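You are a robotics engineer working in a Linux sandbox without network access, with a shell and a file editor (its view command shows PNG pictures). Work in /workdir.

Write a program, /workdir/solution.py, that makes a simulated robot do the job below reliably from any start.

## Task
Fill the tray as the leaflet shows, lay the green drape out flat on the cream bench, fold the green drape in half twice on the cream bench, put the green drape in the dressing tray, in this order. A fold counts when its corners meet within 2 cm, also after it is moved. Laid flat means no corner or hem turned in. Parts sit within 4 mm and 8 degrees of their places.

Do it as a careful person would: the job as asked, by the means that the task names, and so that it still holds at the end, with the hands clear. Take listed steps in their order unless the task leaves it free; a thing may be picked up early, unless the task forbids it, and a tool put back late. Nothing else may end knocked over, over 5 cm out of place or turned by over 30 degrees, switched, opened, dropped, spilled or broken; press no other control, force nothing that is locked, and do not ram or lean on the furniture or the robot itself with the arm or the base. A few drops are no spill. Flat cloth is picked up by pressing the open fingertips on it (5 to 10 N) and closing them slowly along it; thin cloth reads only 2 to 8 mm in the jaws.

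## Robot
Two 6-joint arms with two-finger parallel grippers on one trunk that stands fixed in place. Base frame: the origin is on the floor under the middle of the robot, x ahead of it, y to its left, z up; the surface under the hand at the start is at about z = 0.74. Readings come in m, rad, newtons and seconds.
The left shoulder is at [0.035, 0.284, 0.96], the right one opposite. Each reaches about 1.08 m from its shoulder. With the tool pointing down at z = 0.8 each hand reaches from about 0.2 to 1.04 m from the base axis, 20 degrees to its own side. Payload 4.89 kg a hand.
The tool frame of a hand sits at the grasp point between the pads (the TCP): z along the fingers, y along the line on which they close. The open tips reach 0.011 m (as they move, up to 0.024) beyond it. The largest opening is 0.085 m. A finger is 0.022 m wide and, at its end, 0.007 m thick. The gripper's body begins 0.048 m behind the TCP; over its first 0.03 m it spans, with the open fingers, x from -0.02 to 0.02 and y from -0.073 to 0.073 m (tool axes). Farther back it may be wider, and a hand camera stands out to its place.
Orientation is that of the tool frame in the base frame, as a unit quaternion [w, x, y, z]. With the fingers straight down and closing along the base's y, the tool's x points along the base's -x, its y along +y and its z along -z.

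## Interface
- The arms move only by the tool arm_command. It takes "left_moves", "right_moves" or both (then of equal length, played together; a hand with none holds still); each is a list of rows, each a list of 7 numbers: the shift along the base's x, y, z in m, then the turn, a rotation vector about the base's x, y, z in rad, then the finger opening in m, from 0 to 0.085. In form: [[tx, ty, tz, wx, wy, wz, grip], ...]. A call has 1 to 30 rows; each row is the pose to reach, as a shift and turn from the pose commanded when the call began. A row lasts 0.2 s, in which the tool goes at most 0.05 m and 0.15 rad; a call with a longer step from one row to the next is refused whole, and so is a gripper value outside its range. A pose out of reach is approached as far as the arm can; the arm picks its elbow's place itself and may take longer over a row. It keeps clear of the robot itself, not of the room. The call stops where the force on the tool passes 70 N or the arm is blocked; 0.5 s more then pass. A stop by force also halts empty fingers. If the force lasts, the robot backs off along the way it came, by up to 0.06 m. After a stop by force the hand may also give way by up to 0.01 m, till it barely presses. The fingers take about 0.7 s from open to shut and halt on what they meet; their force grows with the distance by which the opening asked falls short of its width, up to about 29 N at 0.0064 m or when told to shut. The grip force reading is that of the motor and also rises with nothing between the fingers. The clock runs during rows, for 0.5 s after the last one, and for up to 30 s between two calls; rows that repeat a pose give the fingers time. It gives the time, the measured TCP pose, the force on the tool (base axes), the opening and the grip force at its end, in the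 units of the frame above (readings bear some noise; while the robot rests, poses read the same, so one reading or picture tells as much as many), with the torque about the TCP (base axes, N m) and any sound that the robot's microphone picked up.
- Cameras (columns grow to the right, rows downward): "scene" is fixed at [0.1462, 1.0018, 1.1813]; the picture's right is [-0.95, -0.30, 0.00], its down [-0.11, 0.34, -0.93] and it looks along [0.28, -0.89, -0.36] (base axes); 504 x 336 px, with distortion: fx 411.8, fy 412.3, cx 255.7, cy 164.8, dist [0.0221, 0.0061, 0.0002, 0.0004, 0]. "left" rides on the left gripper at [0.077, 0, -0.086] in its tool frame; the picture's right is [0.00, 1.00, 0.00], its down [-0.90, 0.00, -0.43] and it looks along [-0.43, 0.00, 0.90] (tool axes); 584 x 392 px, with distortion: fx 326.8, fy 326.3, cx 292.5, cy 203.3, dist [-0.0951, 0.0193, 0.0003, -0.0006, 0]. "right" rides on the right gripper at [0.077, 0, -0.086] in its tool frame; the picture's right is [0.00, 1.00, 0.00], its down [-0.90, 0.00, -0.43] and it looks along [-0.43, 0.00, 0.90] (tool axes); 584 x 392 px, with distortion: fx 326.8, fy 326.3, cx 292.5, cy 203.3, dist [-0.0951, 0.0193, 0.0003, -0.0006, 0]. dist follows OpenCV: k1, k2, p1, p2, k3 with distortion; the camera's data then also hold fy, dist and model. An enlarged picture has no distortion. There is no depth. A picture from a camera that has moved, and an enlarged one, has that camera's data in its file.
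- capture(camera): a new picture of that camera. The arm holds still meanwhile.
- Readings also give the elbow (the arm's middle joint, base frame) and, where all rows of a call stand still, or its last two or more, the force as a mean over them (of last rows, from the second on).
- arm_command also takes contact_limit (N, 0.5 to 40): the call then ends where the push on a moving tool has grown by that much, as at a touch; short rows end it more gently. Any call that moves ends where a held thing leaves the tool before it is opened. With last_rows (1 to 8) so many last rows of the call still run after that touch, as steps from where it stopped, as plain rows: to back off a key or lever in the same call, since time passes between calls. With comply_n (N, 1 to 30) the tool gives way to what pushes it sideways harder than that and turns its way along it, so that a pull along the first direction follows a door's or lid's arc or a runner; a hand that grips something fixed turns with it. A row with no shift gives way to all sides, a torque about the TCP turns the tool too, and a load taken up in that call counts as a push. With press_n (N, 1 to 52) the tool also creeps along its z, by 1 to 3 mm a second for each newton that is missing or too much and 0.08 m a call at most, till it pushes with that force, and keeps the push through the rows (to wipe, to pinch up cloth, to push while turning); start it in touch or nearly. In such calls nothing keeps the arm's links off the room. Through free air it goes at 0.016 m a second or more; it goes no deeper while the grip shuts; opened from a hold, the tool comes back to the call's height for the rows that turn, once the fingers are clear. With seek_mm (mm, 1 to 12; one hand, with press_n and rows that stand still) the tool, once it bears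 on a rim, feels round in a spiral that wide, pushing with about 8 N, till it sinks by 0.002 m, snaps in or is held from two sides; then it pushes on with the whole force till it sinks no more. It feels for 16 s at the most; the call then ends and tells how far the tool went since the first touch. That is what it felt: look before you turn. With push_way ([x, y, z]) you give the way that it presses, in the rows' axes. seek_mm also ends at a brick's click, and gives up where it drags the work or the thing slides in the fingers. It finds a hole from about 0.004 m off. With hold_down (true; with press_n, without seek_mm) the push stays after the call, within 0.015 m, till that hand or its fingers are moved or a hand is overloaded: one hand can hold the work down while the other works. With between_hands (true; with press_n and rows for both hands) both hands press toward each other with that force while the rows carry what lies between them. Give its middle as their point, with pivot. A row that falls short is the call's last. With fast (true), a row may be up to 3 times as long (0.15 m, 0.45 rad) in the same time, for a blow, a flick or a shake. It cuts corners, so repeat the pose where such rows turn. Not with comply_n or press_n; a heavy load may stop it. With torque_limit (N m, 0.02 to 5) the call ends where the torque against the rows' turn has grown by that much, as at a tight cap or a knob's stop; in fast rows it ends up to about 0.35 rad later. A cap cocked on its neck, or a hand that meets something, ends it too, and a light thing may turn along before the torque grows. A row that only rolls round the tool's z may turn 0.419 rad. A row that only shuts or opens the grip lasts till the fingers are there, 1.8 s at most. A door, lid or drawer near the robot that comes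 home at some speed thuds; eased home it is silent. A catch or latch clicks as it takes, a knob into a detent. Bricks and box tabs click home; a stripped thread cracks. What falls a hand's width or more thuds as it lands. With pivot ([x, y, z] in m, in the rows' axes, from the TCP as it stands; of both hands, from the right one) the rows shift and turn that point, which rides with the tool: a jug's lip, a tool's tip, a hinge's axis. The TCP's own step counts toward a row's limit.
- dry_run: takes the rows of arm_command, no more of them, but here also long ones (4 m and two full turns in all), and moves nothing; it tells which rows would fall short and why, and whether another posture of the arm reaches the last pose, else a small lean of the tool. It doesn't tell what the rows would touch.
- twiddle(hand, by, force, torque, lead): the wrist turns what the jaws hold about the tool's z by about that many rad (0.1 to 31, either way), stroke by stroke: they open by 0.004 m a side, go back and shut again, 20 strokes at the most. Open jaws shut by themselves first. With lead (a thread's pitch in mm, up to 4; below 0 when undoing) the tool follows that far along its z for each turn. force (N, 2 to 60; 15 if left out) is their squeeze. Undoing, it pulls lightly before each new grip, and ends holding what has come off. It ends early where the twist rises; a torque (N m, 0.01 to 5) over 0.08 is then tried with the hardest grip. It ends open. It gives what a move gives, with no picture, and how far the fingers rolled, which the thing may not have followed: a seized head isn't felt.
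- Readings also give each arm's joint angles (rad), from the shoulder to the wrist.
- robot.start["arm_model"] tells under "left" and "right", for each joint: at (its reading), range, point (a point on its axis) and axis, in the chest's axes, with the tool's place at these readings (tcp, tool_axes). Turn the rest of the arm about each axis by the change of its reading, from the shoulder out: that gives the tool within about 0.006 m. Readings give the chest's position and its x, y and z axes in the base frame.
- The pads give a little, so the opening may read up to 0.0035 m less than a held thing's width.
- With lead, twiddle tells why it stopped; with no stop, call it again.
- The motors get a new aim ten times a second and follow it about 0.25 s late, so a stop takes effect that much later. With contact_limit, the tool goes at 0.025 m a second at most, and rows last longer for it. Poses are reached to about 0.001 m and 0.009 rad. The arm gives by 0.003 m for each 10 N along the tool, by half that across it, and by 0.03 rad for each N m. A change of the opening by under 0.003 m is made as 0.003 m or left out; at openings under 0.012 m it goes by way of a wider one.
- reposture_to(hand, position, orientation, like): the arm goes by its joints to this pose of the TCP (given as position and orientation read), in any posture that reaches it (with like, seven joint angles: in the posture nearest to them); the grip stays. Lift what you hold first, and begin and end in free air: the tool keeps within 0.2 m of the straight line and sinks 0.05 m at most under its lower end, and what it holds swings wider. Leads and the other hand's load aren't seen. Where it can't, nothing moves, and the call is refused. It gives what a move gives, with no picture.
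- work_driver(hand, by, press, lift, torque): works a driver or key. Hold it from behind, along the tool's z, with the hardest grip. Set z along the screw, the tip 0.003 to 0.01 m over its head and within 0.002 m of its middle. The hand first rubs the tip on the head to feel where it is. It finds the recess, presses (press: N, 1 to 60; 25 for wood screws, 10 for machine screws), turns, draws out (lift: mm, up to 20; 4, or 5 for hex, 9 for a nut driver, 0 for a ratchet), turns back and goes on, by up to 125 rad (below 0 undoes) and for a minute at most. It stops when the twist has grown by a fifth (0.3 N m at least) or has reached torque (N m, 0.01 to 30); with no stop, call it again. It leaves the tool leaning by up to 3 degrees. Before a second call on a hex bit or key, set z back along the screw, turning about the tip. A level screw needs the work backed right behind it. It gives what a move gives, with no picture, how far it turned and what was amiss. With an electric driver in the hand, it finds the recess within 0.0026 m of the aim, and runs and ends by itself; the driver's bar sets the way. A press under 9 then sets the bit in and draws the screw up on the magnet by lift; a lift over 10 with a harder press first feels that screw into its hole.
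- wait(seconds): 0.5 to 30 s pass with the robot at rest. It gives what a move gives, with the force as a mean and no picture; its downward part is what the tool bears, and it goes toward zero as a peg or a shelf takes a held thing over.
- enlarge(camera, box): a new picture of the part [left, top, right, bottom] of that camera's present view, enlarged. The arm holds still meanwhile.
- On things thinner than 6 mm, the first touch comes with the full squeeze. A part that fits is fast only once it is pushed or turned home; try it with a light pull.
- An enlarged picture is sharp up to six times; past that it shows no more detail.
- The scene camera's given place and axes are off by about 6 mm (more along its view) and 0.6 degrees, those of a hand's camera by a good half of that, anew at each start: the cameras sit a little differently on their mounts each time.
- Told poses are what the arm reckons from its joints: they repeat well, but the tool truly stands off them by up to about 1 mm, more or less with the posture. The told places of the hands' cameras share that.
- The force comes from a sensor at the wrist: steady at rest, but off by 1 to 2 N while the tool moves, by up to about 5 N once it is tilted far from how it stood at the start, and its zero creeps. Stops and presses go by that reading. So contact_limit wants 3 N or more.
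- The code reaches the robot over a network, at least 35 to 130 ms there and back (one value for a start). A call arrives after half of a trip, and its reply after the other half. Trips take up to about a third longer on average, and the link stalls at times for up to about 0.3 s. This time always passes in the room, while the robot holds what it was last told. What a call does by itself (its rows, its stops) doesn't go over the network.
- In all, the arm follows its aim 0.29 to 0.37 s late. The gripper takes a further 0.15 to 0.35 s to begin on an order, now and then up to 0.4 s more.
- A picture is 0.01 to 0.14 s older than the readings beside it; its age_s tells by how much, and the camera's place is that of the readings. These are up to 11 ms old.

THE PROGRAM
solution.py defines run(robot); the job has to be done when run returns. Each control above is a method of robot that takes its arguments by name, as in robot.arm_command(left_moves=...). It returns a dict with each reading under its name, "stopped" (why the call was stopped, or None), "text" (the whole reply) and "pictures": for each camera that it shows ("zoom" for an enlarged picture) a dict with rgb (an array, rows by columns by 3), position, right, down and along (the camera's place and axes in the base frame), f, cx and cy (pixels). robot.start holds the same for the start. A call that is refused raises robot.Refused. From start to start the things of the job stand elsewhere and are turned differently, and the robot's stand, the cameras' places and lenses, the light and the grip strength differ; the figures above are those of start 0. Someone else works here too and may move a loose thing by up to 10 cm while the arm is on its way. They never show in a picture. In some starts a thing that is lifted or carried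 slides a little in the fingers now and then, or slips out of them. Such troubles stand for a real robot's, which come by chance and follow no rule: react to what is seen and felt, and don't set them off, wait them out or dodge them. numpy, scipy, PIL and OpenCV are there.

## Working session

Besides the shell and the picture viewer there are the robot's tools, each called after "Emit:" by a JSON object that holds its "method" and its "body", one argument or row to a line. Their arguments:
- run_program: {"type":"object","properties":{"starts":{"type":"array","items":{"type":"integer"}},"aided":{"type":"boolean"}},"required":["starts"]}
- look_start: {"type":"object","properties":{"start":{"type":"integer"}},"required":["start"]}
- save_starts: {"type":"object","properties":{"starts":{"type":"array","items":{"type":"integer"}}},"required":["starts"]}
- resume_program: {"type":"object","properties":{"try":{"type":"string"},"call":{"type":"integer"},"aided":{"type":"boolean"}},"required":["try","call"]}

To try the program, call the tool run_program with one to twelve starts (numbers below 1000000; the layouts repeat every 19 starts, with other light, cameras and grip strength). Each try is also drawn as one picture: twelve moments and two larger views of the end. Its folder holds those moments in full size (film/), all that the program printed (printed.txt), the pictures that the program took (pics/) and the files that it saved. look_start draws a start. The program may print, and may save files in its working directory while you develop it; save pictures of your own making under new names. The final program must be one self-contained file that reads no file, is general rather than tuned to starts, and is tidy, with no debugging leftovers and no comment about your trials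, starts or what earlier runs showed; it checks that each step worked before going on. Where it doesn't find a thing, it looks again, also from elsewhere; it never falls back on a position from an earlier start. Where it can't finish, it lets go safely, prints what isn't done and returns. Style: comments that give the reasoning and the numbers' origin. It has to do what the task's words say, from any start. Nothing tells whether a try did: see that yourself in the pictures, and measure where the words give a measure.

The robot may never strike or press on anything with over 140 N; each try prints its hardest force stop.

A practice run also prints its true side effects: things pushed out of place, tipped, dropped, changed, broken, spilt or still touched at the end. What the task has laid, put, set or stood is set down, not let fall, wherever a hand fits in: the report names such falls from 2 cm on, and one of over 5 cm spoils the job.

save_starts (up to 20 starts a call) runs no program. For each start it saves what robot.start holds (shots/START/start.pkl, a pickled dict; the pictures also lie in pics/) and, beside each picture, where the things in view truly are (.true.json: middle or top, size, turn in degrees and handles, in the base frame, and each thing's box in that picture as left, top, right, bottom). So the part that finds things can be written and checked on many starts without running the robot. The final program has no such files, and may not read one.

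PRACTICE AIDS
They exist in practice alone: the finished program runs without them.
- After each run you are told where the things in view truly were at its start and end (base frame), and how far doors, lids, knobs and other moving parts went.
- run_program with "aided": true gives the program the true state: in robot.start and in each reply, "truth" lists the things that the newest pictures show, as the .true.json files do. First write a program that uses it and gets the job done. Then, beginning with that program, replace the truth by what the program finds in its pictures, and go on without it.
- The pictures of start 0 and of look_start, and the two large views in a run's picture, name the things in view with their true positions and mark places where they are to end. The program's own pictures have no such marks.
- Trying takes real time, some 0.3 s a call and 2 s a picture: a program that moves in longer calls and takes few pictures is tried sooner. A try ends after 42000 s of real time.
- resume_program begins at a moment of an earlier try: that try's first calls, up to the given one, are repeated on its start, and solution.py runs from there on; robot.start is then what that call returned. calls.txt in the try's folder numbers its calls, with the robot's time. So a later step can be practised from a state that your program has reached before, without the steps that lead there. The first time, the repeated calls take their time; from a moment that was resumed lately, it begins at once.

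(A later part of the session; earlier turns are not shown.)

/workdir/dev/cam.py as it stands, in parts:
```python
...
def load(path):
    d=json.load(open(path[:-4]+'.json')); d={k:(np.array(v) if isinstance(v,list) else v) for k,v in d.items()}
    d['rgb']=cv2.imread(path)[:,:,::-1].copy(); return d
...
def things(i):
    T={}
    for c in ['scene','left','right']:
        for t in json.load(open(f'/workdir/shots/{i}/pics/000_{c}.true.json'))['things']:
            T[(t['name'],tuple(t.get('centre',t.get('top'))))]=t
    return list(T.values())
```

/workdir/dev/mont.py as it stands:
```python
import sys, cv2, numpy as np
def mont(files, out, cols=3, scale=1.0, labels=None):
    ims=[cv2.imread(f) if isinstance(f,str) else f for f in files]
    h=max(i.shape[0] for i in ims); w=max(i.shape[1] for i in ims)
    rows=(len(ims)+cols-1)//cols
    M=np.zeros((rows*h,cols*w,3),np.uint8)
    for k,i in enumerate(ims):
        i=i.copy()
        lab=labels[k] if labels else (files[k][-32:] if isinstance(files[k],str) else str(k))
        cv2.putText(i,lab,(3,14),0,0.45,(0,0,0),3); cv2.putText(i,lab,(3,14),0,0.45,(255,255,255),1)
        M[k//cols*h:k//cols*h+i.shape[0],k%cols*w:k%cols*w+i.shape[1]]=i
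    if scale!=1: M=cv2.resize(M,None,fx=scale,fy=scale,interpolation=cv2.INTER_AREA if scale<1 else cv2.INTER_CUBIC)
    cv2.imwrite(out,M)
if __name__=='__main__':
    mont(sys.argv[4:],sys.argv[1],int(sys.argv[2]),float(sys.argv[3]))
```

```bash
cd /workdir
cat > dev/lib.py <<'E'
import numpy as np, cv2, time
from scipy.spatial.transform import Rotation as Rot
DOWN=Rot.from_quat([0,1,0,0]); ZB=0.74
BASE={'left':np.array([0.06,0.42,0.96]),'right':np.array([0.06,-0.42,0.96])}
def rq(q): return Rot.from_quat([q[1],q[2],q[3],q[0]])
def ori(yaw=0,pitch=0):
    return Rot.from_euler('z',yaw,degrees=True)*Rot.from_euler('y',-pitch,degrees=True)*DOWN
def P(xy,z): return np.array([xy[0],xy[1],z],float)
def unit(v): v=np.asarray(v,float); return v/np.linalg.norm(v)
def ang(v): return np.degrees(np.arctan2(v[1],v[0]))
def dirv(a): return np.array([np.cos(np.radians(a)),np.sin(np.radians(a))])
def stretch(h,p,r):
    z=r.apply([0,0,1]); w=np.asarray(p)-0.242*z-BASE[h]; s=1 if h=='left' else -1
    a=np.arctan2(w[1],w[0])+s*np.arcsin(min(1,0.134/np.hypot(w[0],w[1])))
    n=np.array([-np.sin(a),np.cos(a),0]); a5=unit(np.cross(n,z))*-1
    q=w-0.1*a5; q=q-n*(q@n)
    return np.linalg.norm(q)
def lean(h,p,r,lim=0.80):
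    d=unit((np.asarray(p)-BASE[h])[:2]); ax=np.array([d[1],-d[0],0])
    for t in range(0,75,2):
        r2=Rot.from_rotvec(ax*np.radians(t))*r
        if stretch(h,p,r2)<lim: return r2
    return Rot.from_rotvec(ax*np.radians(45))*r
def KD(p): return np.array([[p['f'],0,p['cx']],[0,p.get('fy',p['f']),p['cy']],[0,0,1.]]), np.array(p.get('dist',np.zeros(5)),float)
def AX(p): return np.array([p['right'],p['down'],p['along']],float)
def proj(p,X):
    K,D=KD(p); X=np.asarray(X,float); c=(X-p['position'])@AX(p).T
    x=c[...,0]/c[...,2]; y=c[...,1]/c[...,2]; r2=x*x+y*y; s=1+D[0]*r2+D[1]*r2*r2+D[4]*r2**3
    xd=x*s+2*D[2]*x*y+D[3]*(r2+2*x*x); yd=y*s+D[2]*(r2+2*y*y)+2*D[3]*x*y
    return np.stack([K[0,0]*xd+K[0,2],K[1,1]*yd+K[1,2]],-1)
def ortho(p,x0,x1,y0,y1,z,res):
    xs=np.arange(x1,x0,-res); ys=np.arange(y1,y0,-res)
    X=np.stack([*np.meshgrid(xs,ys,indexing='ij'),np.full((len(xs),len(ys)),z)],-1)
    uv=proj(p,X).astype(np.float32); return cv2.remap(p['rgb'],uv[...,0],uv[...,1],cv2.INTER_LINEAR)
def truth(o,name): return [t for t in o['truth'] if t['name']==name]
def drape(o):
    t=truth(o,'green drape'); return t[0] if t else None
class R:
    def __init__(s,robot):
        s.r=robot; s.last=robot.start; s.cmd={}; s.g={}; s.n=0; s.T0=time.time()
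        for h in BASE:
            s.sync(h); w=s.last[h+'_grip_width']; s.g[h]=min(0.085,w) if s.last[h+'_grip_force']<10 else 0
    def sync(s,h): s.cmd[h]=(np.array(s.last[h+'_position']),rq(s.last[h+'_orientation']))
    def pos(s,h): return s.cmd[h][0].copy()
    def rot(s,h): return s.cmd[h][1]
    def w(s,h): return s.last[h+'_grip_width']
    def path(s,paths,step=0.045,gstep=1,**kw):
        cur={h:(s.pos(h),s.rot(h),s.g[h]) for h in paths}; rows={h:[] for h in paths}
        for k in range(len(next(iter(paths.values())))):
            n=1; tg={}
            for h in paths:
                p,r,g=(list(paths[h][k])+[None,None])[:3]
                p=cur[h][0] if p is None else np.array(p,float); r=cur[h][1] if r is None else r; g=cur[h][2] if g is None else g
                tg[h]=(p,r,g)
                n=max(n,int(np.ceil(np.linalg.norm(p-cur[h][0])/step-1e-6)),int(np.ceil((r*cur[h][1].inv()).magnitude()/0.145)),int(np.ceil(abs(g-cur[h][2])/gstep)))
            for h in paths:
                p0,r0,g0=cur[h]; p,r,g=tg[h]; rv=(r*r0.inv()).as_rotvec()
                for i in range(1,n+1):
                    t=i/n; rows[h].append((p0+(p-p0)*t,Rot.from_rotvec(rv*t)*r0,g0+(g-g0)*t))
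                cur[h]=tg[h]
        N=len(next(iter(rows.values())))
        for a in range(0,N,30):
            args={}
            for h in paths:
                b=s.cmd[h]
                args[h+'_moves']=[[*map(float,p-b[0]),*map(float,(r*b[1].inv()).as_rotvec()),float(np.clip(g,0,0.085))] for p,r,g in rows[h][a:a+30]]
                e=rows[h][a:a+30][-1]; s.cmd[h]=e[:2]; s.g[h]=e[2]
            s.last=s.r.arm_command(**args,**kw)
            for h in paths:
                err=np.linalg.norm(s.last[h+'_position']-s.cmd[h][0])
                if s.last['stopped'] or 'press_n' in kw: s.sync(h)
                elif err>0.006: print('SHORT',h,round(err,3),s.last['text'][-200:]); s.sync(h)
            if s.last['stopped']:
                if 'as much as was asked' not in s.last['stopped']: print('stopped',s.last['stopped'][:90])
                break
        return s.last
    def go(s,h,p=None,r=None,g=None,**kw): return s.path({h:[(p,r,g)]},**kw)
    def cap(s,c):
        s.seen=s.r.capture(camera=c); return s.seen['pictures'][c]
    def rep(s,tag):
        o=s.last; print(tag,'t',o['time'],'real',int(time.time()-s.T0),*[f"| {o[h+'_position']} F{o[h+'_ft_force']} w{o[h+'_grip_width']}" for h in BASE])
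    def pinch(s,tg,opening=0.035,force=7,z=ZB):
        # tg: hand -> (xy, rot)
        s.path({h:[(P(xy,z+0.08),r,opening),(P(xy,z+0.033),)] for h,(xy,r) in tg.items()})
        for h,(xy,r) in tg.items(): s.go(h,P(xy,z+0.012),contact_limit=4,step=0.005)
        s.path({h:[(None,None,opening)]*2+[(None,None,0),(None,)] for h in tg},gstep=0.004,press_n=force)
    def view(s,h,xy,z=1.35,yaw=0,tag=None):
        r=ori(yaw,-15); p=P(xy,z)-r.apply([0.077,0,-0.086])
        s.go(h,p,r,0.085); return s.snap(h,tag)
    def snap(s,h,tag=None):
        pic=s.cap(h); d=drape(s.seen)
        im=ortho(pic,s.c[0]-0.42,s.c[0]+0.28,s.c[1]-0.2,s.c[1]+0.62,0.742,0.002)[:,:,::-1].copy()
        if d:
            for k,c in enumerate(d['own_corners']):
                q=(int((s.c[1]+0.62-c[1])/0.002),int((s.c[0]+0.28-c[0])/0.002)); cv2.circle(im,q,2,(0,0,255),-1); cv2.putText(im,str(k),(q[0]+3,q[1]-3),0,0.4,(0,0,255))
            print(' ',tag,d['own_corners'],d['lies_open'])
        s.n+=1; cv2.imwrite(f'top{s.n:02d}_{tag}.png',im); return pic
E
cat > dev/e4.py <<'E'
def run(robot):
    b=R(robot); b.c=np.array([0.823,0.021]); front=b.c[0]-0.365
    b.view('left',[0.62,0.2],1.3,tag='heap'); d=drape(b.seen)
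    A=np.array(d['own_corners'][1][:2]); u=dirv(45)
    b.pinch({'left':(A+0.028*u,ori(45))}); b.rep('pinched')
    x=front+0.2
    for yaw in (90,-90,0):
        b.path({'left':[(P([x,0.05],1.33),),(None,ori(yaw))]},step=0.04)
        b.path({'left':[(P([x,0.05],1.29),),(P([x,0.25],1.08),),(P([x,0.57],0.80),)]},step=0.035); b.rep('laid')
        b.view('right',[x-0.08,0.1],1.35,tag=f'kite{yaw}')
        b.go('right',[0.5,-0.25,1.15],ori(0))
E
cat dev/lib.py dev/e4.py > solution.py; cat > dev/tops.sh <<'E'
#!/bin/bash
# montage of the top views of the newest run (or $1)
cd /workdir; D=${1:-$(ls -d runs/* | tail -1)}; rm -f out/a.png; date; python3 dev/mont.py out/a.png ${2:-4} ${3:-1} $(find $D -name 'top*.png' | sort)
E
chmod +x dev/tops.sh; python3 -c "
exec(open('dev/lib.py').read())
print(stretch('left',[0.6766,0.1711,1.0062],ori()), np.hypot(np.hypot(0.6011-0.0352,0.3141-0.2842),0.2883))
for t in (0,10,20,30,40): print(t,stretch('right',[0.93,0.12,0.765],ori(32,t)))"
```

```text
0.6220853247393209 0.6358094919077569
0 0.9163632324908553
10 0.8746346420843522
20 0.8375219252875342
30 0.8068711805141844
40 0.7844501143919332
```

Emit:
{"method": "resume_program", "body": {
  "try": "runs/005_start8",
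  "call": 87,
  "aided": true
}}

```text
start 8: the program crashed; ended at 135 s after 12 calls; force stops 0; side effects: none; picture: runs/006_start8/film.png
truly, at the start (base frame, m): steel gallipot middle [0.563, 0.042, 0.76], turned 68.0 degrees; steel gallipot middle [0.539, -0.19, 0.76], turned 112.0 degrees; small iodine vial middle [0.552, -0.042, 0.779], turned -107.0 degrees; small spirit vial middle [0.534, -0.306, 0.779], turned 164.0 degrees; capped suture tube middle [0.499, -0.391, 0.778], turned -130.0 degrees; green drape middle [0.751, 0.179, 0.759], its own corners [[0.721, 0.19, 0.741], [0.663, 0.083, 0.741], [0.805, 0.194, 0.741], [0.801, 0.321, 0.741]], 26% lying open; cream bench top [0.823, 0.021, 0.74], turned -90.0 degrees; dressing tray top [0.723, -0.164, 0.744], turned -90.0 degrees; dressing tray middle [0.723, -0.224, 0.751], turned -90.0 degrees; leaflet middle [0.986, -0.192, 0.873], turned -94.0 degrees
truly, at the end (base frame, m): steel gallipot middle [0.713, -0.337, 0.764], turned 68.0 degrees; steel gallipot middle [0.633, -0.337, 0.764], turned 113.0 degrees; small iodine vial middle [0.804, -0.329, 0.783], turned -101.0 degrees; small spirit vial middle [0.804, -0.389, 0.783], turned 174.0 degrees; capped suture tube middle [0.675, -0.396, 0.782], turned -129.0 degrees; green drape middle [0.752, 0.177, 0.759], its own corners [[0.721, 0.189, 0.741], [0.673, 0.072, 0.741], [0.805, 0.194, 0.741], [0.801, 0.321, 0.741]], 26% lying open; cream bench top [0.823, 0.021, 0.74], turned -90.0 degrees; dressing tray top [0.723, -0.164, 0.744], turned -90.0 degrees
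  heap [[0.721, 0.19, 0.741], [0.663, 0.083, 0.741], [0.805, 0.194, 0.741], [0.801, 0.321, 0.741]] 0.26
pinched t 115.8 real 81 | [0.6826, 0.104, 0.7669] F[-1.7, 1.0, 6.4] w0.0 | [0.5504, -0.2496, 1.0497] F[-0.2, -0.1, -0.3] w0.0851
SHORT left 0.043  [0.0811, -0.412, 1.3841]
left joints allow a turn about the tool's z of: [4.189, -1.92]
chest position: [0.0001, 0.0001, 0.9601]
chest axes: [[1.0, 0.0, -0.0001], [0.0, 1.0, 0.0], [0.0001, 0.0, 1.0]]
laid t 124.7 real 104 | [0.6579, 0.5704, 0.8003] F[-0.7, -0.5, 1.1] w0.0 | [0.5504, -0.2498, 1.0497] F[0.5, -0.2, -0.2] w0.0851
SHORT right 0.081 by 0.039 m and 0.035 rad)
right joints allow a turn about the tool's z of: [2.618, -3.491]
chest position: [-0.0, 0.0001, 0.9601]
chest axes: [[1.0, 0.0001, 0.0], [-0.0001, 1.0, 0.0], [0.0, 0.0, 1.0]]
  kite90 [[0.721, 0.189, 0.741], [0.673, 0.072, 0.741], [0.805, 0.194, 0.741], [0.801, 0.321, 0.741]] 0.26
SHORT left 0.04 16, 1.383]
left joints allow a turn about the tool's z of: [4.014, -1.92]
chest position: [-0.0001, 0.0001, 0.9601]
chest axes: [[1.0, -0.0001, 0.0001], [0.0001, 1.0, -0.0001], [-0.0001, 0.0001, 1.0]]
Traceback (most recent call last):
  File "solution.py", line 105, in run
    b.path({'left':[(P([x,0.05],1.33),),(None,ori(yaw))]},step=0.04)
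    ~~~~~~^^^^^^^^^^^^^^^^^^^^^^^^^^^^^^^^^^^^^^^^^^^^^^^^^^^^^^^^^^
  File "solution.py", line 68, in path
    s.last=s.r.arm_command(**args,**kw)
           ~~~~~~~~~~~~~~~^^^^^^^^^^^^^
Refused: row 1 steps farther than a row can; nothing moved
```

```bash
cd /workdir; dev/tops.sh
```

```text
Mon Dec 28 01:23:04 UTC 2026
```

View /workdir/out/a.png

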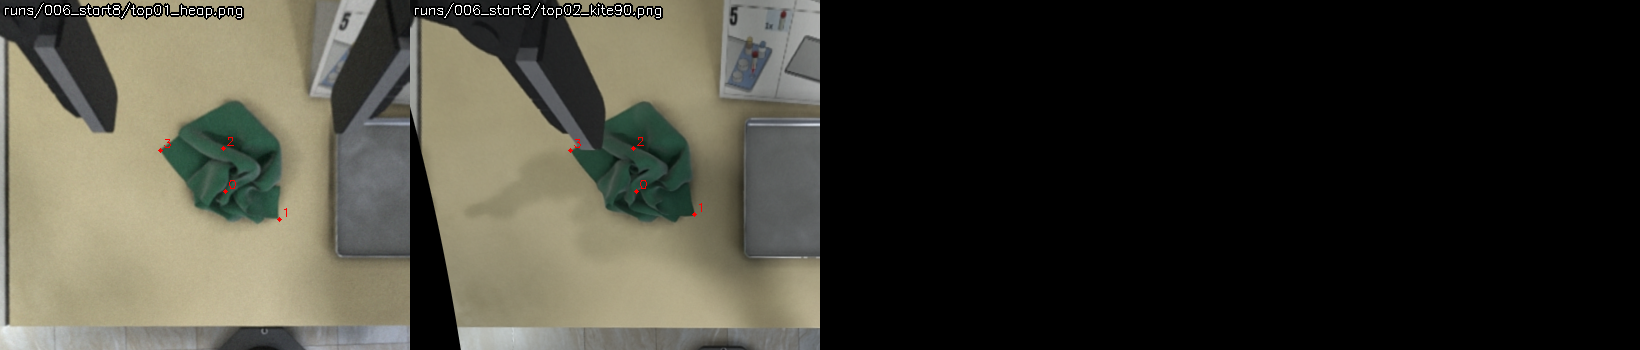

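```bash
cd /workdir; python3 - <<'E'
s=open('dev/lib.py').read()
s=s.replace("                tg[h]=(p,r,g)\n","                r=lean(h,p,r); tg[h]=(p,r,g)\n")
s=s.replace("print('SHORT',h,round(err,3),s.last['text'][-200:]); s.sync(h)","print('SHORT',h,round(err,3),[l for l in s.last['text'].split('\\n') if 'short' in l])")
s=s.replace("""        for h,(xy,r) in tg.items(): s.go(h,P(xy,z+0.012),contact_limit=4,step=0.005)
""","""        for h,(xy,r) in tg.items(): s.go(h,P(xy,z+0.012),contact_limit=4,step=0.005)
        if pics: [s.cap(h) for h in tg]
""").replace("force=7,z=ZB)","force=7,z=ZB,pics=True)").replace("gstep=0.004,press_n=force)\n","gstep=0.004,press_n=force)\n        if pics: [s.cap(h) for h in tg]\n")
s=s.replace("r=ori(yaw,-15);","r=ori(yaw,0);")
s+='''
def green(rgb):
    f=cv2.GaussianBlur(rgb.astype(np.float32),(0,0),0.8)+4
    return np.log(f[...,1]/f[...,0])>0.13
class Top:
    def __init__(s,pic,box,res=0.001,z=0.742):
        s.box=box; s.res=res; s.rgb=ortho(pic,*box,z,res); m=green(s.rgb).astype(np.uint8)
        m=cv2.morphologyEx(m,cv2.MORPH_OPEN,np.ones((3,3)))
        cs,_=cv2.findContours(m,cv2.RETR_EXTERNAL,cv2.CHAIN_APPROX_NONE); c=max(cs,key=cv2.contourArea)[:,0]
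        s.area=cv2.contourArea(c)*res*res
        pts=np.c_[box[1]-c[:,1]*res,box[3]-c[:,0]*res]
        if np.sum(pts[:,0]*np.roll(pts[:,1],-1)-pts[:,1]*np.roll(pts[:,0],-1))<0: pts=pts[::-1]
        from scipy.ndimage import gaussian_filter1d
        pts=gaussian_filter1d(pts,1.5,axis=0,mode='wrap'); pts=np.vstack([pts,pts[:1]])
        L=np.r_[0,np.cumsum(np.linalg.norm(np.diff(pts,axis=0),axis=1))]; t=np.arange(0,L[-1],0.001)
        s.pts=np.c_[np.interp(t,L,pts[:,0]),np.interp(t,L,pts[:,1])]
    def at(s,i): return s.pts[i%len(s.pts)]
    def corner_near(s,xy,arm=25):
        i0=np.argmin(np.linalg.norm(s.pts-np.asarray(xy)[:2],axis=1))
        def sharp(i): return unit(s.at(i+10)-s.at(i))@unit(s.at(i-10)-s.at(i))
        i=max(range(i0-12,i0+13),key=sharp)
        return s.at(i),unit(s.at(i+arm)-s.at(i+4)),unit(s.at(i-arm)-s.at(i-4)),i
'''
open('dev/lib.py','w').write(s)
E
cat > dev/e4.py <<'E'
def run(robot):
    b=R(robot); b.c=np.array([0.823,0.021]); front=b.c[0]-0.365
    pic=b.view('left',[0.6,0.15],1.1,tag='heap'); d=drape(b.seen)
    T=Top(pic,(0.45,1.0,-0.1,0.6)); A,e1,e2,i=T.corner_near(d['own_corners'][1]); u=unit(e1+e2); print(A,ang(e1),ang(e2))
    for op,dd in ((0.03,0.026),(0.04,0.035)):
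        b.pinch({'left':(A+dd*u,ori(ang(u)))},opening=op); b.rep('pinched')
        if b.w('left')>0.001: break
        b.go('left',P(A,0.82))
    else: return
    x=front+0.2
    for yaw in (90,-90,0):
        b.path({'left':[(P([x,0.05],1.33),ori(yaw))]},step=0.04)
        b.path({'left':[(P([x,0.05],1.29),ori(yaw)),(P([x,0.25],1.08),ori(yaw)),(P([x,0.57],0.80),ori(yaw))]},step=0.035); b.rep('laid')
        b.view('right',[x-0.2,0.1],1.25,yaw=45,tag=f'kite{yaw}')
        b.go('right',[0.5,-0.25,1.15],ori(0))
E
cat dev/lib.py dev/e4.py > solution.py
```

```text
(no output)
```

Emit:
{"method": "resume_program", "body": {
  "try": "runs/005_start8",
  "call": 87,
  "aided": true
}}

```text
start 8: the program ran to its end; ended at 157 s after 23 calls; force stops 0; side effects: none; picture: runs/007_start8/film.png
truly, at the start (base frame, m): steel gallipot middle [0.563, 0.042, 0.76], turned 68.0 degrees; steel gallipot middle [0.539, -0.19, 0.76], turned 112.0 degrees; small iodine vial middle [0.552, -0.042, 0.779], turned -107.0 degrees; small spirit vial middle [0.534, -0.306, 0.779], turned 164.0 degrees; capped suture tube middle [0.499, -0.391, 0.778], turned -130.0 degrees; green drape middle [0.751, 0.179, 0.759], its own corners [[0.721, 0.19, 0.741], [0.663, 0.083, 0.741], [0.805, 0.194, 0.741], [0.801, 0.321, 0.741]], 26% lying open; cream bench top [0.823, 0.021, 0.74], turned -90.0 degrees; dressing tray top [0.723, -0.164, 0.744], turned -90.0 degrees; dressing tray middle [0.723, -0.224, 0.751], turned -90.0 degrees; leaflet middle [0.986, -0.192, 0.873], turned -94.0 degrees
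truly, at the end (base frame, m): steel gallipot middle [0.713, -0.337, 0.764], turned 68.0 degrees; steel gallipot middle [0.633, -0.337, 0.764], turned 113.0 degrees; small iodine vial middle [0.804, -0.329, 0.783], turned -101.0 degrees; small spirit vial middle [0.804, -0.389, 0.783], turned 174.0 degrees; capped suture tube middle [0.675, -0.396, 0.782], turned -129.0 degrees; green drape middle [0.656, 0.353, 0.747], its own corners [[0.7, 0.232, 0.754], [0.677, 0.534, 0.761], [0.583, 0.254, 0.746], [0.653, 0.147, 0.748]], 33% lying open; cream bench top [0.823, 0.021, 0.74], turned -90.0 degrees; dressing tray top [0.723, -0.164, 0.744], turned -90.0 degrees; folded teal scrub top middle [0.674, 0.846, 0.749], turned -91.0 degrees; folded teal scrub top middle [0.678, 0.856, 0.769], turned -89.0 degrees
  heap [[0.721, 0.19, 0.741], [0.663, 0.083, 0.741], [0.805, 0.194, 0.741], [0.801, 0.321, 0.741]] 0.26
[0.66713291 0.08465147] -0.003259065718134908 85.19699117502316
pinched t 111.2 real 64 | [0.686, 0.1035, 0.7673] F[-2.2, 0.1, 7.5] w0.0016 | [0.5503, -0.2497, 1.0498] F[-0.2, 0.0, -0.4] w0.0851
laid t 120.4 real 124 | [0.658, 0.5695, 0.7969] F[-0.7, -1.0, 0.8] w0.0008 | [0.5504, -0.2498, 1.0497] F[0.4, 0.2, -0.3] w0.0851
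  kite90 [[0.7, 0.232, 0.754], [0.686, 0.553, 0.762], [0.583, 0.254, 0.746], [0.653, 0.146, 0.748]] 0.33
stopped stopped in row 7 (left hand): the held thing left the tool; the commanded pose is now the 
laid t 136.3 real 187 | [0.6573, 0.5698, 0.8006] F[-0.9, -0.9, 0.6] w0.0 | [0.5003, -0.2503, 1.1495] F[0.2, -0.2, -0.4] w0.0851
  kite-90 [[0.7, 0.232, 0.754], [0.677, 0.534, 0.761], [0.583, 0.254, 0.746], [0.653, 0.147, 0.748]] 0.33
laid t 151.4 real 235 | [0.6575, 0.5701, 0.8007] F[-1.3, -0.2, 0.5] w0.0 | [0.4999, -0.2504, 1.1494] F[0.2, 0.1, -0.2] w0.0851
  kite0 [[0.7, 0.232, 0.754], [0.677, 0.534, 0.761], [0.583, 0.254, 0.746], [0.653, 0.147, 0.748]] 0.33
```

```bash
cd /workdir; D=$(ls -d runs/* | tail -1); rm -f out/a.png; python3 dev/mont.py out/a.png 3 0.8 $(ls $D/pics/*left.png | grep -v 000_ | tail -n +2)  $(find $D -name 'top*.png' | sort | tail -n +2)
```

```text
(no output)
```

View /workdir/out/a.png

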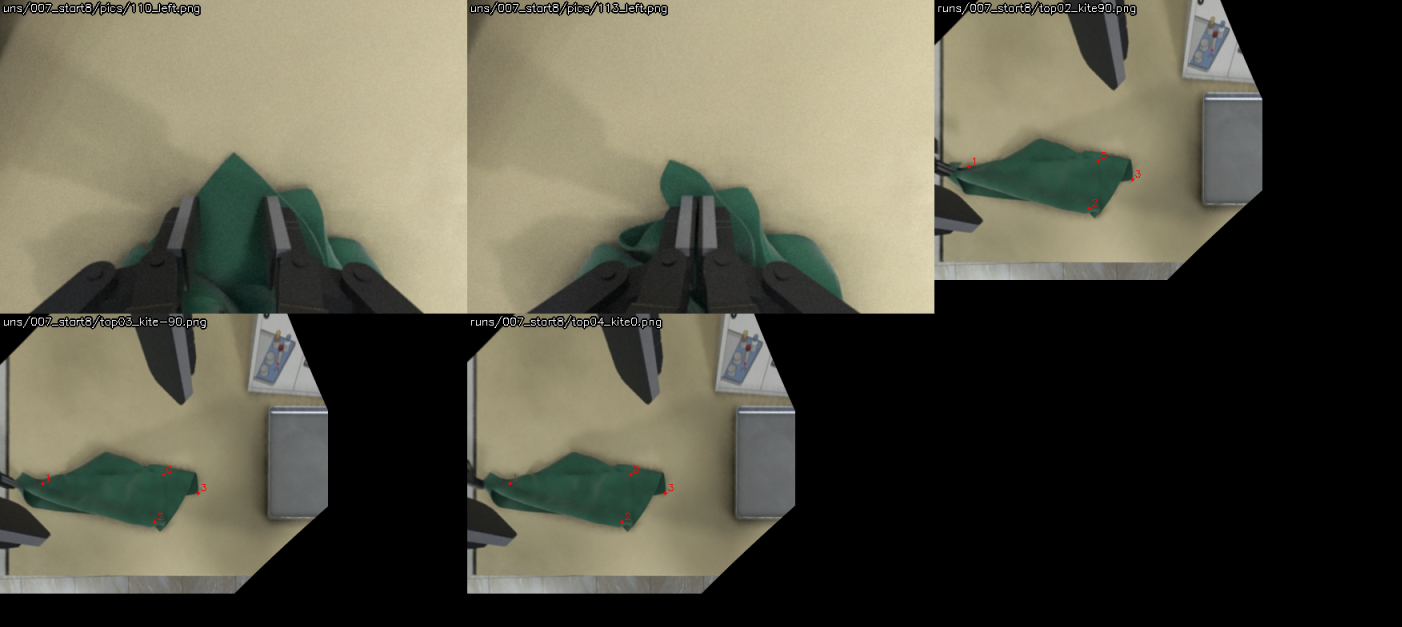

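```bash
cd /workdir; cat >> dev/lib.py <<'E'
def wrap(a): return (a+180)%360-180
def yaw_near(h,xy,axis_yaw,pref=None):
    # either way round closes along the same line
    pref=ang(np.asarray(xy)-BASE[h][:2]) if pref is None else pref
    return pref+(axis_yaw-pref+90)%180-90
def lay(b,ends,yaws,d,L,travel,zend=0.772,step=0.035):
    # hands come down along d; ends: hand->xy
    prof=[(0,L+0.045),(0.07,L+0.025),(0.16,L-0.04),(travel-0.03,zend-ZB+0.035),(travel,zend-ZB)]
    b.path({h:[(P(ends[h]-d*travel,ZB+prof[0][1]),ori(yaws[h]))]+[(None,)]*3 for h in ends},step=0.04)
    b.path({h:[(P(ends[h]-d*(travel-s),ZB+z),ori(yaws[h])) for s,z in prof[1:]] for h in ends},step=step)
E
cat > dev/e5.py <<'E'
def run(robot):
    b=R(robot); b.c=np.array(truth(robot.start,'cream bench')[0]['top'][:2]); front=b.c[0]-0.365; cy=b.c[1]
    box=(front-0.02,front+0.7,cy-0.15,cy+0.6)
    d=drape(robot.start); A=np.array(d['own_corners'][1][:2])
    b.path({'left':[(P(A,0.95),ori(0))],'right':[([0.45,-0.15,1.15],ori(0))]})
    T=Top(b.cap('left'),box); A,e1,e2,i=T.corner_near(A); u=unit(e1+e2); print(A,ang(e1),ang(e2))
    b.pinch({'left':(A+0.036*u,ori(ang(u)))},opening=0.045); b.rep('A')
    if b.w('left')<0.001: return
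    # the cloth leaves the fingers toward yaw; let it trail toward the near right
    dr=dirv(55); endA=np.array([front+0.05,cy+0.03])+dr*0.55
    b.go('left',P(b.pos('left'),0.95),step=0.03)
    lay(b,{'left':endA},{'left':55},dr,0.51,0.58,zend=0.86); b.rep('kite')
    pic=b.view('right',[front-0.12,cy-0.1],1.15,yaw=40,tag='kite'); T=Top(pic,box)
    i=np.argmax(np.linalg.norm(T.pts-endA,axis=1)); C=T.at(i)
    j=i+120; t=unit(T.at(j+20)-T.at(j-20)); n=np.array([-t[1],t[0]]); Q=T.at(j)+0.016*n; print('C',C,'Q',Q)
    yq=yaw_near('right',Q,ang(n))
    b.pinch({'right':(Q,ori(yq))},opening=0.045); b.rep('Q')
    if b.w('right')<0.001: return
    span=np.linalg.norm(b.pos('left')-b.pos('right')); turn=wrap(-90-ang(Q-endA)); print('span',span,turn)
    ends={'left':np.array([front+0.37,cy+0.47]),'right':np.array([front+0.37,cy+0.47-span])}
    b.path({h:[(P(b.pos(h),0.92),)] for h in ends},step=0.03)
    lay(b,ends,{'left':55+turn,'right':yq+turn},dirv(0),0.31,0.38,zend=0.78); b.rep('laid')
    b.go('right',None,None,0.05); b.go('right',P(b.pos('right'),0.9))
    pic=b.view('right',[front-0.1,cy+0.0],1.2,yaw=40,tag='AQ'); T=Top(pic,box)
    D,e1,e2,i=T.corner_near(T.pts[np.argmin(T.pts[:,0])]); u=unit(e1+e2); print('D',D,ang(e1),ang(e2))
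    G=D+0.036*u; yd=yaw_near('right',G,ang(u))
    b.pinch({'right':(G,ori(yd))},opening=0.045); b.rep('D')
    if b.w('right')<0.001: return
    span=np.linalg.norm(b.pos('left')-b.pos('right')); turn=wrap(-90-ang(G-ends['left'])); print('span',span,turn)
    ya=ang(b.rot('left').apply([-1,0,0]))
    ends={'left':np.array([front+0.42,cy+0.07+span]),'right':np.array([front+0.42,cy+0.07])}
    b.path({h:[(P(b.pos(h),0.92),)] for h in ends},step=0.03)
    lay(b,ends,{'left':ya+turn,'right':yd+turn},dirv(0),0.34,0.44,zend=0.772); b.rep('laid')
    b.cap('left'); b.cap('right')
    b.path({h:[(None,None,0.05)] for h in ends},gstep=0.01)
    b.path({h:[(P(b.pos(h),0.9),)] for h in ends})
    b.go('right',[0.5,-0.2,1.15],ori(0))
    b.view('left',[front+0.08,cy+0.26],1.3,tag='flat'); b.rep('end')
E
cat dev/lib.py dev/e5.py > solution.py
```

```text
(no output)
```

Emit:
{"method": "run_program", "body": {
  "starts": [4,8,9,10],
  "aided": true
}}

```text
start 4: the program ran to its end; ended at 66 s after 29 calls; force stops 0; side effects: drape is still touched; picture: runs/008_start4/film.png
truly, at the start (base frame, m): steel gallipot middle [0.552, -0.019, 0.76], turned 27.0 degrees; steel gallipot middle [0.549, -0.13, 0.76], turned 39.0 degrees; small iodine vial middle [0.543, -0.228, 0.779], turned -91.0 degrees; small spirit vial middle [0.565, -0.43, 0.779], turned -17.0 degrees; capped suture tube middle [0.56, -0.342, 0.778], turned 144.0 degrees; green drape middle [0.774, 0.222, 0.759], its own corners [[0.735, 0.242, 0.741], [0.684, 0.124, 0.741], [0.834, 0.23, 0.741], [0.824, 0.37, 0.741]], 26% lying open; cream bench top [0.873, 0.021, 0.74], turned -90.0 degrees; dressing tray top [0.773, -0.164, 0.744], turned -90.0 degrees; dressing tray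 middle [0.773, -0.224, 0.751], turned -90.0 degrees
truly, at the end (base frame, m): steel gallipot middle [0.552, -0.019, 0.76], turned 27.0 degrees; steel gallipot middle [0.549, -0.13, 0.76], turned 39.0 degrees; small iodine vial middle [0.543, -0.228, 0.779], turned -91.0 degrees; small spirit vial middle [0.565, -0.43, 0.779], turned -17.0 degrees; capped suture tube middle [0.56, -0.342, 0.778], turned 144.0 degrees; green drape middle [0.789, 0.361, 0.747], its own corners [[0.793, 0.265, 0.741], [0.895, 0.464, 0.741], [0.561, 0.431, 0.741], [0.817, 0.218, 0.741]], 54% lying open; cream bench top [0.873, 0.021, 0.74], turned -90.0 degrees; dressing tray top [0.773, -0.164, 0.744], turned -90.0 degrees; folded teal scrub top middle [0.724, 0.846, 0.749], turned -91.0 degrees; folded teal scrub top middle [0.728, 0.856, 0.769], turned -89.0 degrees
[0.68776244 0.12202194] 2.722893966007864 88.66320646815596
A t 10.5 real 63 | [0.7134, 0.1478, 0.7677] F[0.7, -0.3, 7.5] w0.0027 | [0.4497, -0.1498, 1.1501] F[0.4, 0.0, -0.2] w0.0853
kite t 21.9 real 174 | [0.8725, 0.5014, 0.8566] F[-0.2, -0.9, 0.0] w0.0027 | [0.4499, -0.1498, 1.1501] F[0.1, 0.1, -0.2] w0.0853
  kite [[0.741, 0.319, 0.76], [0.857, 0.484, 0.804], [0.665, 0.368, 0.741], [0.589, 0.29, 0.743]] 0.29
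C [0.59499501 0.28322795] Q [0.7078075  0.28210922]
Q t 35.5 real 325 | [0.8723, 0.5011, 0.8564] F[-0.4, -1.4, 0.4] w0.0027 | [0.7092, 0.284, 0.7674] F[-0.9, -0.5, 7.3] w0.0024
span 0.2878876484929937 37.05182681853478
laid t 45.3 real 444 | [0.8773, 0.4905, 0.7762] F[-0.2, -0.6, 1.1] w0.0027 | [0.8777, 0.2023, 0.7765] F[-0.8, 0.2, 0.1] w0.0024
  AQ [[0.793, 0.265, 0.741], [0.895, 0.464, 0.741], [0.548, 0.401, 0.742], [0.828, 0.216, 0.741]] 0.55
D [0.55118219 0.39903625] -52.403632961107576 32.20425857686584
D t 66.2 real 612 | [0.8769, 0.4907, 0.7763] F[-0.1, 0.0, 0.8] w0.0024 | [0.5879, 0.3947, 0.7653] F[0.5, 1.6, 8.9] w0.0

start 8: the program ran to its end; ended at 81 s after 39 calls; force stops 0; side effects: none; picture: runs/008_start8/film.png
truly, at the start (base frame, m): steel gallipot middle [0.563, 0.042, 0.76], turned 68.0 degrees; steel gallipot middle [0.539, -0.19, 0.76], turned 112.0 degrees; small iodine vial middle [0.552, -0.042, 0.779], turned -107.0 degrees; small spirit vial middle [0.534, -0.306, 0.779], turned 164.0 degrees; capped suture tube middle [0.499, -0.391, 0.778], turned -130.0 degrees; green drape middle [0.751, 0.179, 0.759], its own corners [[0.721, 0.19, 0.741], [0.663, 0.083, 0.741], [0.805, 0.194, 0.741], [0.801, 0.321, 0.741]], 26% lying open; cream bench top [0.823, 0.021, 0.74], turned -90.0 degrees; dressing tray top [0.723, -0.164, 0.744], turned -90.0 degrees; dressing tray middle [0.723, -0.224, 0.751], turned -90.0 degrees; leaflet middle [0.986, -0.192, 0.873], turned -94.0 degrees
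truly, at the end (base frame, m): steel gallipot middle [0.563, 0.042, 0.76], turned 68.0 degrees; steel gallipot middle [0.539, -0.19, 0.76], turned 112.0 degrees; small iodine vial middle [0.552, -0.042, 0.779], turned -107.0 degrees; small spirit vial middle [0.534, -0.306, 0.779], turned 164.0 degrees; capped suture tube middle [0.499, -0.391, 0.778], turned -130.0 degrees; green drape middle [0.755, 0.263, 0.748], its own corners [[0.678, 0.427, 0.741], [0.872, 0.347, 0.741], [0.861, 0.06, 0.749], [0.554, 0.112, 0.741]], 61% lying open; cream bench top [0.823, 0.021, 0.74], turned -90.0 degrees; dressing tray top [0.723, -0.164, 0.744], turned -90.0 degrees
[0.66694138 0.084843  ] 0.06866463199592295 84.60217163672472
A t 13.0 real 92 | [0.6942, 0.1095, 0.7676] F[-0.9, 0.8, 6.7] w0.0029 | [0.45, -0.1499, 1.1499] F[-0.4, -0.2, -0.3] w0.0851
kite t 24.0 real 194 | [0.8227, 0.502, 0.8568] F[-0.7, -1.0, 0.8] w0.0029 | [0.4499, -0.1499, 1.1497] F[-0.5, 0.2, -0.1] w0.0851
  kite [[0.749, 0.305, 0.772], [0.809, 0.471, 0.817], [0.617, 0.354, 0.741], [0.536, 0.245, 0.745]] 0.3
C [0.5407949  0.25175362] Q [0.65529927 0.27976844]
Q t 34.5 real 292 | [0.8227, 0.5014, 0.8568] F[-0.6, 0.0, 0.1] w0.0029 | [0.6564, 0.2806, 0.7665] F[-0.7, 0.8, 7.0] w0.0032
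span 0.2923445094822674 37.173571980244134
laid t 44.1 real 418 | [0.8277, 0.491, 0.7762] F[-1.0, -0.2, 1.8] w0.0029 | [0.8275, 0.1981, 0.7758] F[-1.2, 0.8, 1.5] w0.0019
  AQ [[0.789, 0.291, 0.741], [0.826, 0.464, 0.75], [0.614, 0.266, 0.741], [0.748, 0.173, 0.752]] 0.36
D [0.6186867  0.26696017] -20.223989687291635 64.77821131194258
D t 59.1 real 579 | [0.8273, 0.491, 0.7768] F[-0.6, -0.4, 1.4] w0.0029 | [0.6515, 0.2806, 0.7664] F[-0.3, -0.8, 6.5] w0.0019
span 0.2749643067745339 39.91357066844907
laid t 69.1 real 663 | [0.8775, 0.3659, 0.7696] F[-1.4, -0.1, 2.4] w0.0029 | [0.8777, 0.0907, 0.7688] F[-1.5, 1.1, 3.6] w0.0019
  flat [[0.678, 0.427, 0.741], [0.872, 0.347, 0.741], [0.861, 0.06, 0.749], [0.554, 0.112, 0.741]] 0.61
end t 81.2 real 711 | [0.6148, 0.2808, 1.2108] F[-0.7, 0.2, 1.0] w0.0851 | [0.5008, -0.2, 1.1457] F[0.0, 0.3, -0.2] w0.0499

start 9: the program ran to its end; ended at 49 s after 17 calls; force stops 0; side effects: drape is still touched; picture: runs/008_start9/film.png
truly, at the start (base frame, m): steel gallipot middle [0.55, 0.109, 0.76], turned 178.0 degrees; steel gallipot middle [0.506, -0.066, 0.76], turned -47.0 degrees; small iodine vial middle [0.53, -0.286, 0.779], turned -87.0 degrees; small spirit vial middle [0.524, -0.367, 0.779], turned -137.0 degrees; capped suture tube middle [0.471, -0.181, 0.778], turned 142.0 degrees; green drape middle [0.792, 0.314, 0.759], its own corners [[0.761, 0.328, 0.741], [0.665, 0.262, 0.741], [0.854, 0.296, 0.742], [0.937, 0.405, 0.749]], 25% lying open; cream bench top [0.823, 0.071, 0.74], turned -90.0 degrees; dressing tray top [0.723, -0.114, 0.744], turned -90.0 degrees; dressing tray middle [0.723, -0.174, 0.751], turned -90.0 degrees
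truly, at the end (base frame, m): steel gallipot middle [0.55, 0.109, 0.76], turned 178.0 degrees; green drape middle [0.758, 0.475, 0.768], its own corners [[0.737, 0.371, 0.758], [0.825, 0.519, 0.827], [0.756, 0.418, 0.756], [0.562, 0.383, 0.749]], 30% lying open; folded teal scrub top middle [0.678, 0.906, 0.769], turned -89.0 degrees; folded teal scrub top middle [0.674, 0.896, 0.749], turned -91.0 degrees
[0.66639749 0.2636035 ] -25.368768679738544 61.31394953992055
A t 11.5 real 74 | [0.7013, 0.2746, 0.7674] F[-0.6, -0.5, 5.2] w0.0029 | [0.4496, -0.1498, 1.1498] F[-0.2, -0.1, -0.2] w0.0853
kite t 22.9 real 191 | [0.8227, 0.552, 0.858] F[0.1, -1.1, 0.4] w0.0029 | [0.4497, -0.1499, 1.1498] F[-0.3, -0.2, 0.0] w0.0853
  kite [[0.733, 0.361, 0.762], [0.825, 0.52, 0.827], [0.755, 0.413, 0.751], [0.561, 0.381, 0.746]] 0.3
C [0.58335874 0.33985025] Q [0.67671993 0.35415848]
Q t 48.5 real 510 | [0.8227, 0.5517, 0.858] F[0.3, -0.8, 0.7] w0.0029 | [0.6792, 0.3575, 0.766] F[0.5, -0.1, 6.6] w0.0

start 10: the program ran to its end; ended at 32 s after 17 calls; force stops 0; side effects: drape is still touched; picture: runs/008_start10/film.png
truly, at the start (base frame, m): steel gallipot middle [0.632, 0.044, 0.76], turned 167.0 degrees; steel gallipot middle [0.551, -0.04, 0.76], turned 41.0 degrees; small iodine vial middle [0.591, -0.208, 0.779], turned 27.0 degrees; small spirit vial middle [0.542, -0.281, 0.779], turned 98.0 degrees; capped suture tube middle [0.633, -0.485, 0.778], turned -138.0 degrees; green drape middle [0.728, 0.221, 0.759], its own corners [[0.693, 0.229, 0.741], [0.605, 0.156, 0.741], [0.788, 0.227, 0.741], [0.855, 0.33, 0.741]], 25% lying open; cream bench top [0.873, 0.021, 0.74], turned -90.0 degrees; dressing tray top [0.773, -0.164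, 0.744], turned -90.0 degrees; dressing tray middle [0.773, -0.224, 0.751], turned -90.0 degrees
truly, at the end (base frame, m): steel gallipot middle [0.632, 0.044, 0.76], turned 167.0 degrees; steel gallipot middle [0.551, -0.04, 0.76], turned 41.0 degrees; capped suture tube middle [0.633, -0.485, 0.778], turned -138.0 degrees; green drape middle [0.783, 0.404, 0.763], its own corners [[0.731, 0.337, 0.761], [0.861, 0.474, 0.848], [0.639, 0.371, 0.741], [0.63, 0.241, 0.746]], 35% lying open; cream bench top [0.873, 0.021, 0.74], turned -90.0 degrees; folded teal scrub top middle [0.728, 0.856, 0.769], turned -89.0 degrees; folded teal scrub top middle [0.724, 0.846, 0.749], turned -91.0 degrees
[0.60768353 0.15535848] -14.844964240894916 70.17164205848547
A t 10.2 real 62 | [0.6399, 0.1723, 0.7676] F[0.3, -1.8, 7.5] w0.0029 | [0.4494, -0.1497, 1.1495] F[0.5, 0.2, -0.5] w0.0851
kite t 21.1 real 158 | [0.8733, 0.5019, 0.8575] F[0.1, 0.0, 1.4] w0.0029 | [0.4495, -0.1496, 1.1495] F[0.3, 0.0, -0.1] w0.0851
  kite [[0.728, 0.335, 0.751], [0.861, 0.474, 0.847], [0.639, 0.37, 0.741], [0.605, 0.258, 0.744]] 0.36
C [0.60898441 0.26068321] Q [0.72326237 0.27387611]
Q t 32.1 real 244 | [0.873, 0.5017, 0.8574] F[-0.1, -0.4, 0.3] w0.0029 | [0.724, 0.2757, 0.7662] F[0.6, -0.8, 6.4] w0.0
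```

```bash
cd /workdir; cat > dev/tops.sh <<'E'
#!/bin/bash
# montage of the top views of the newest run number: cols scale [pattern]
cd /workdir; N=$(ls runs | tail -1 | cut -c1-3); rm -f out/a.png; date; python3 dev/mont.py out/a.png ${1:-4} ${2:-1} $(find runs/${N}_* -name "${3:-top*.png}" | sort)
E
dev/tops.sh 3
```

```text
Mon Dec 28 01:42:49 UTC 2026
```

View /workdir/out/a.png

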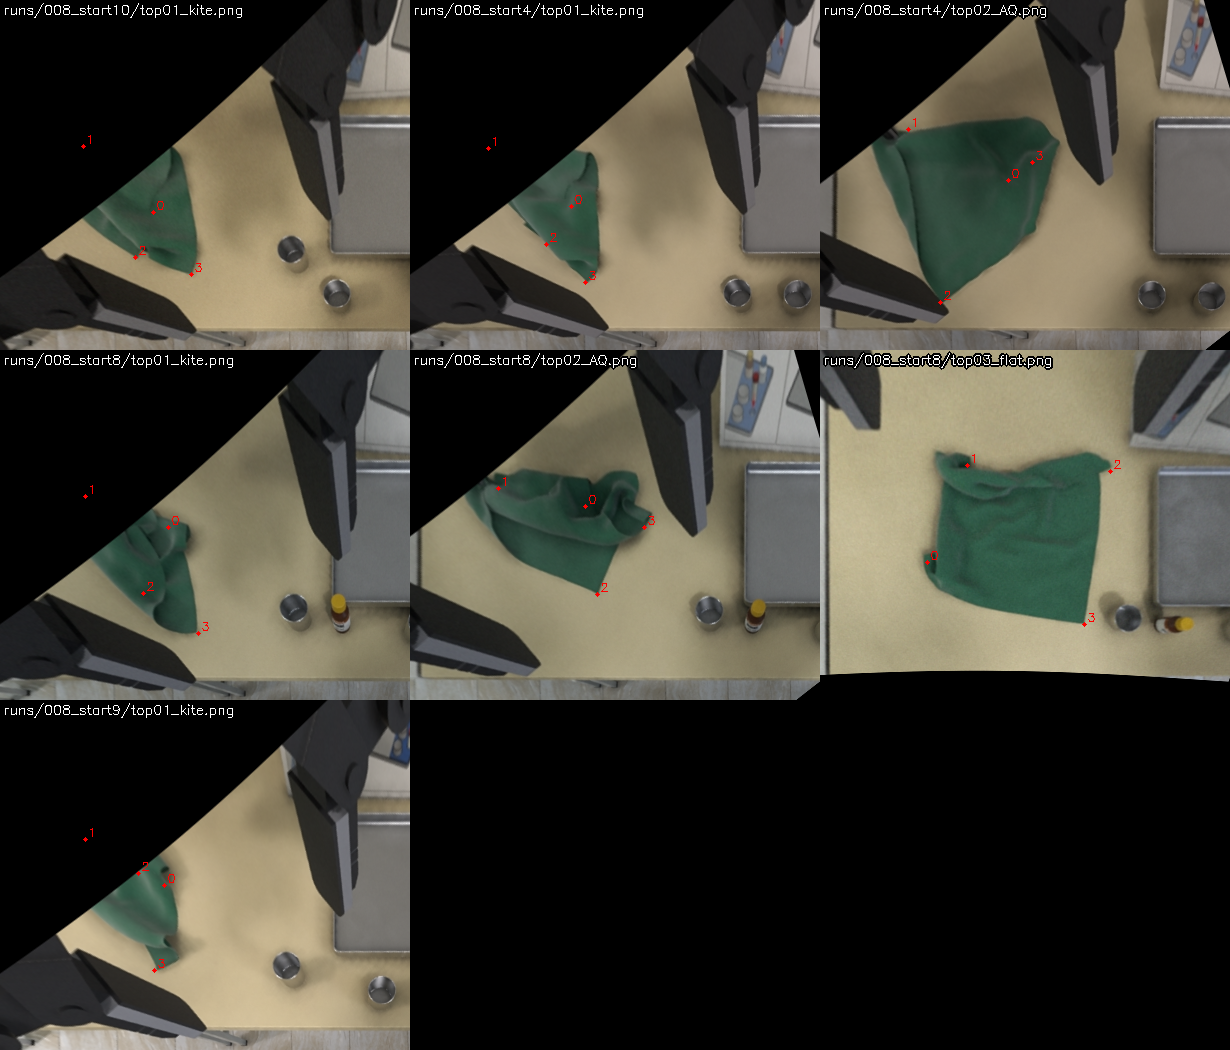

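```bash
cd /workdir; cat runs/008_start9/calls.txt | tr '\n' ';'; echo; cat runs/008_start4/calls.txt | tr '\n' ';'; echo; for s in 4 9 10 8; do for f in $(ls runs/008_start$s/pics/*right.json | tail -n +2); do python3 -c "
import json,sys; d=json.load(open('$f')); 
if d['position'][2]<0.9: print('$f'[5:],'closing axis z',d['right'][2])"; done; done
```

```text
1 1.7 s arm_command;2 1.8 s capture;3 3.8 s arm_command;4 5.2 s arm_command;5 5.3 s capture;6 11.5 s arm_command;7 11.6 s capture;8 13.7 s arm_command;9 17.4 s arm_command;10 22.9 s arm_command;11 24.8 s arm_command;12 24.9 s capture;13 28.5 s arm_command;14 29.7 s arm_command;15 29.8 s capture;16 48.5 s arm_command;17 48.6 s capture;
1 1.9 s arm_command;2 2.1 s capture;3 4.5 s arm_command;4 6.0 s arm_command;5 6.1 s capture;6 10.5 s arm_command;7 10.6 s capture;8 12.8 s arm_command;9 16.3 s arm_command;10 21.9 s arm_command;11 23.6 s arm_command;12 23.8 s capture;13 27.3 s arm_command;14 28.6 s arm_command;15 28.7 s capture;16 35.5 s arm_command;17 35.6 s capture;18 37.5 s arm_command;19 41.1 s arm_command;20 45.3 s arm_command;21 47.0 s arm_command;22 48.5 s arm_command;23 51.6 s arm_command;24 51.8 s capture;25 55.2 s arm_command;26 56.3 s arm_command;27 56.4 s capture;28 66.2 s arm_command;29 66.3 s capture;
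008_start4/pics/019_right.json closing axis z -0.1777
008_start4/pics/022_right.json closing axis z -0.1801
008_start4/pics/035_right.json closing axis z 0.2558
008_start4/pics/038_right.json closing axis z 0.2637
008_start9/pics/020_right.json closing axis z -0.2646
008_start9/pics/023_right.json closing axis z -0.271
008_start10/pics/019_right.json closing axis z -0.1947
008_start10/pics/022_right.json closing axis z -0.1948
008_start8/pics/020_right.json closing axis z -0.0598
008_start8/pics/023_right.json closing axis z -0.0607
008_start8/pics/036_right.json closing axis z 0.0356
008_start8/pics/039_right.json closing axis z 0.0339
008_start8/pics/045_right.json closing axis z -0.116
```

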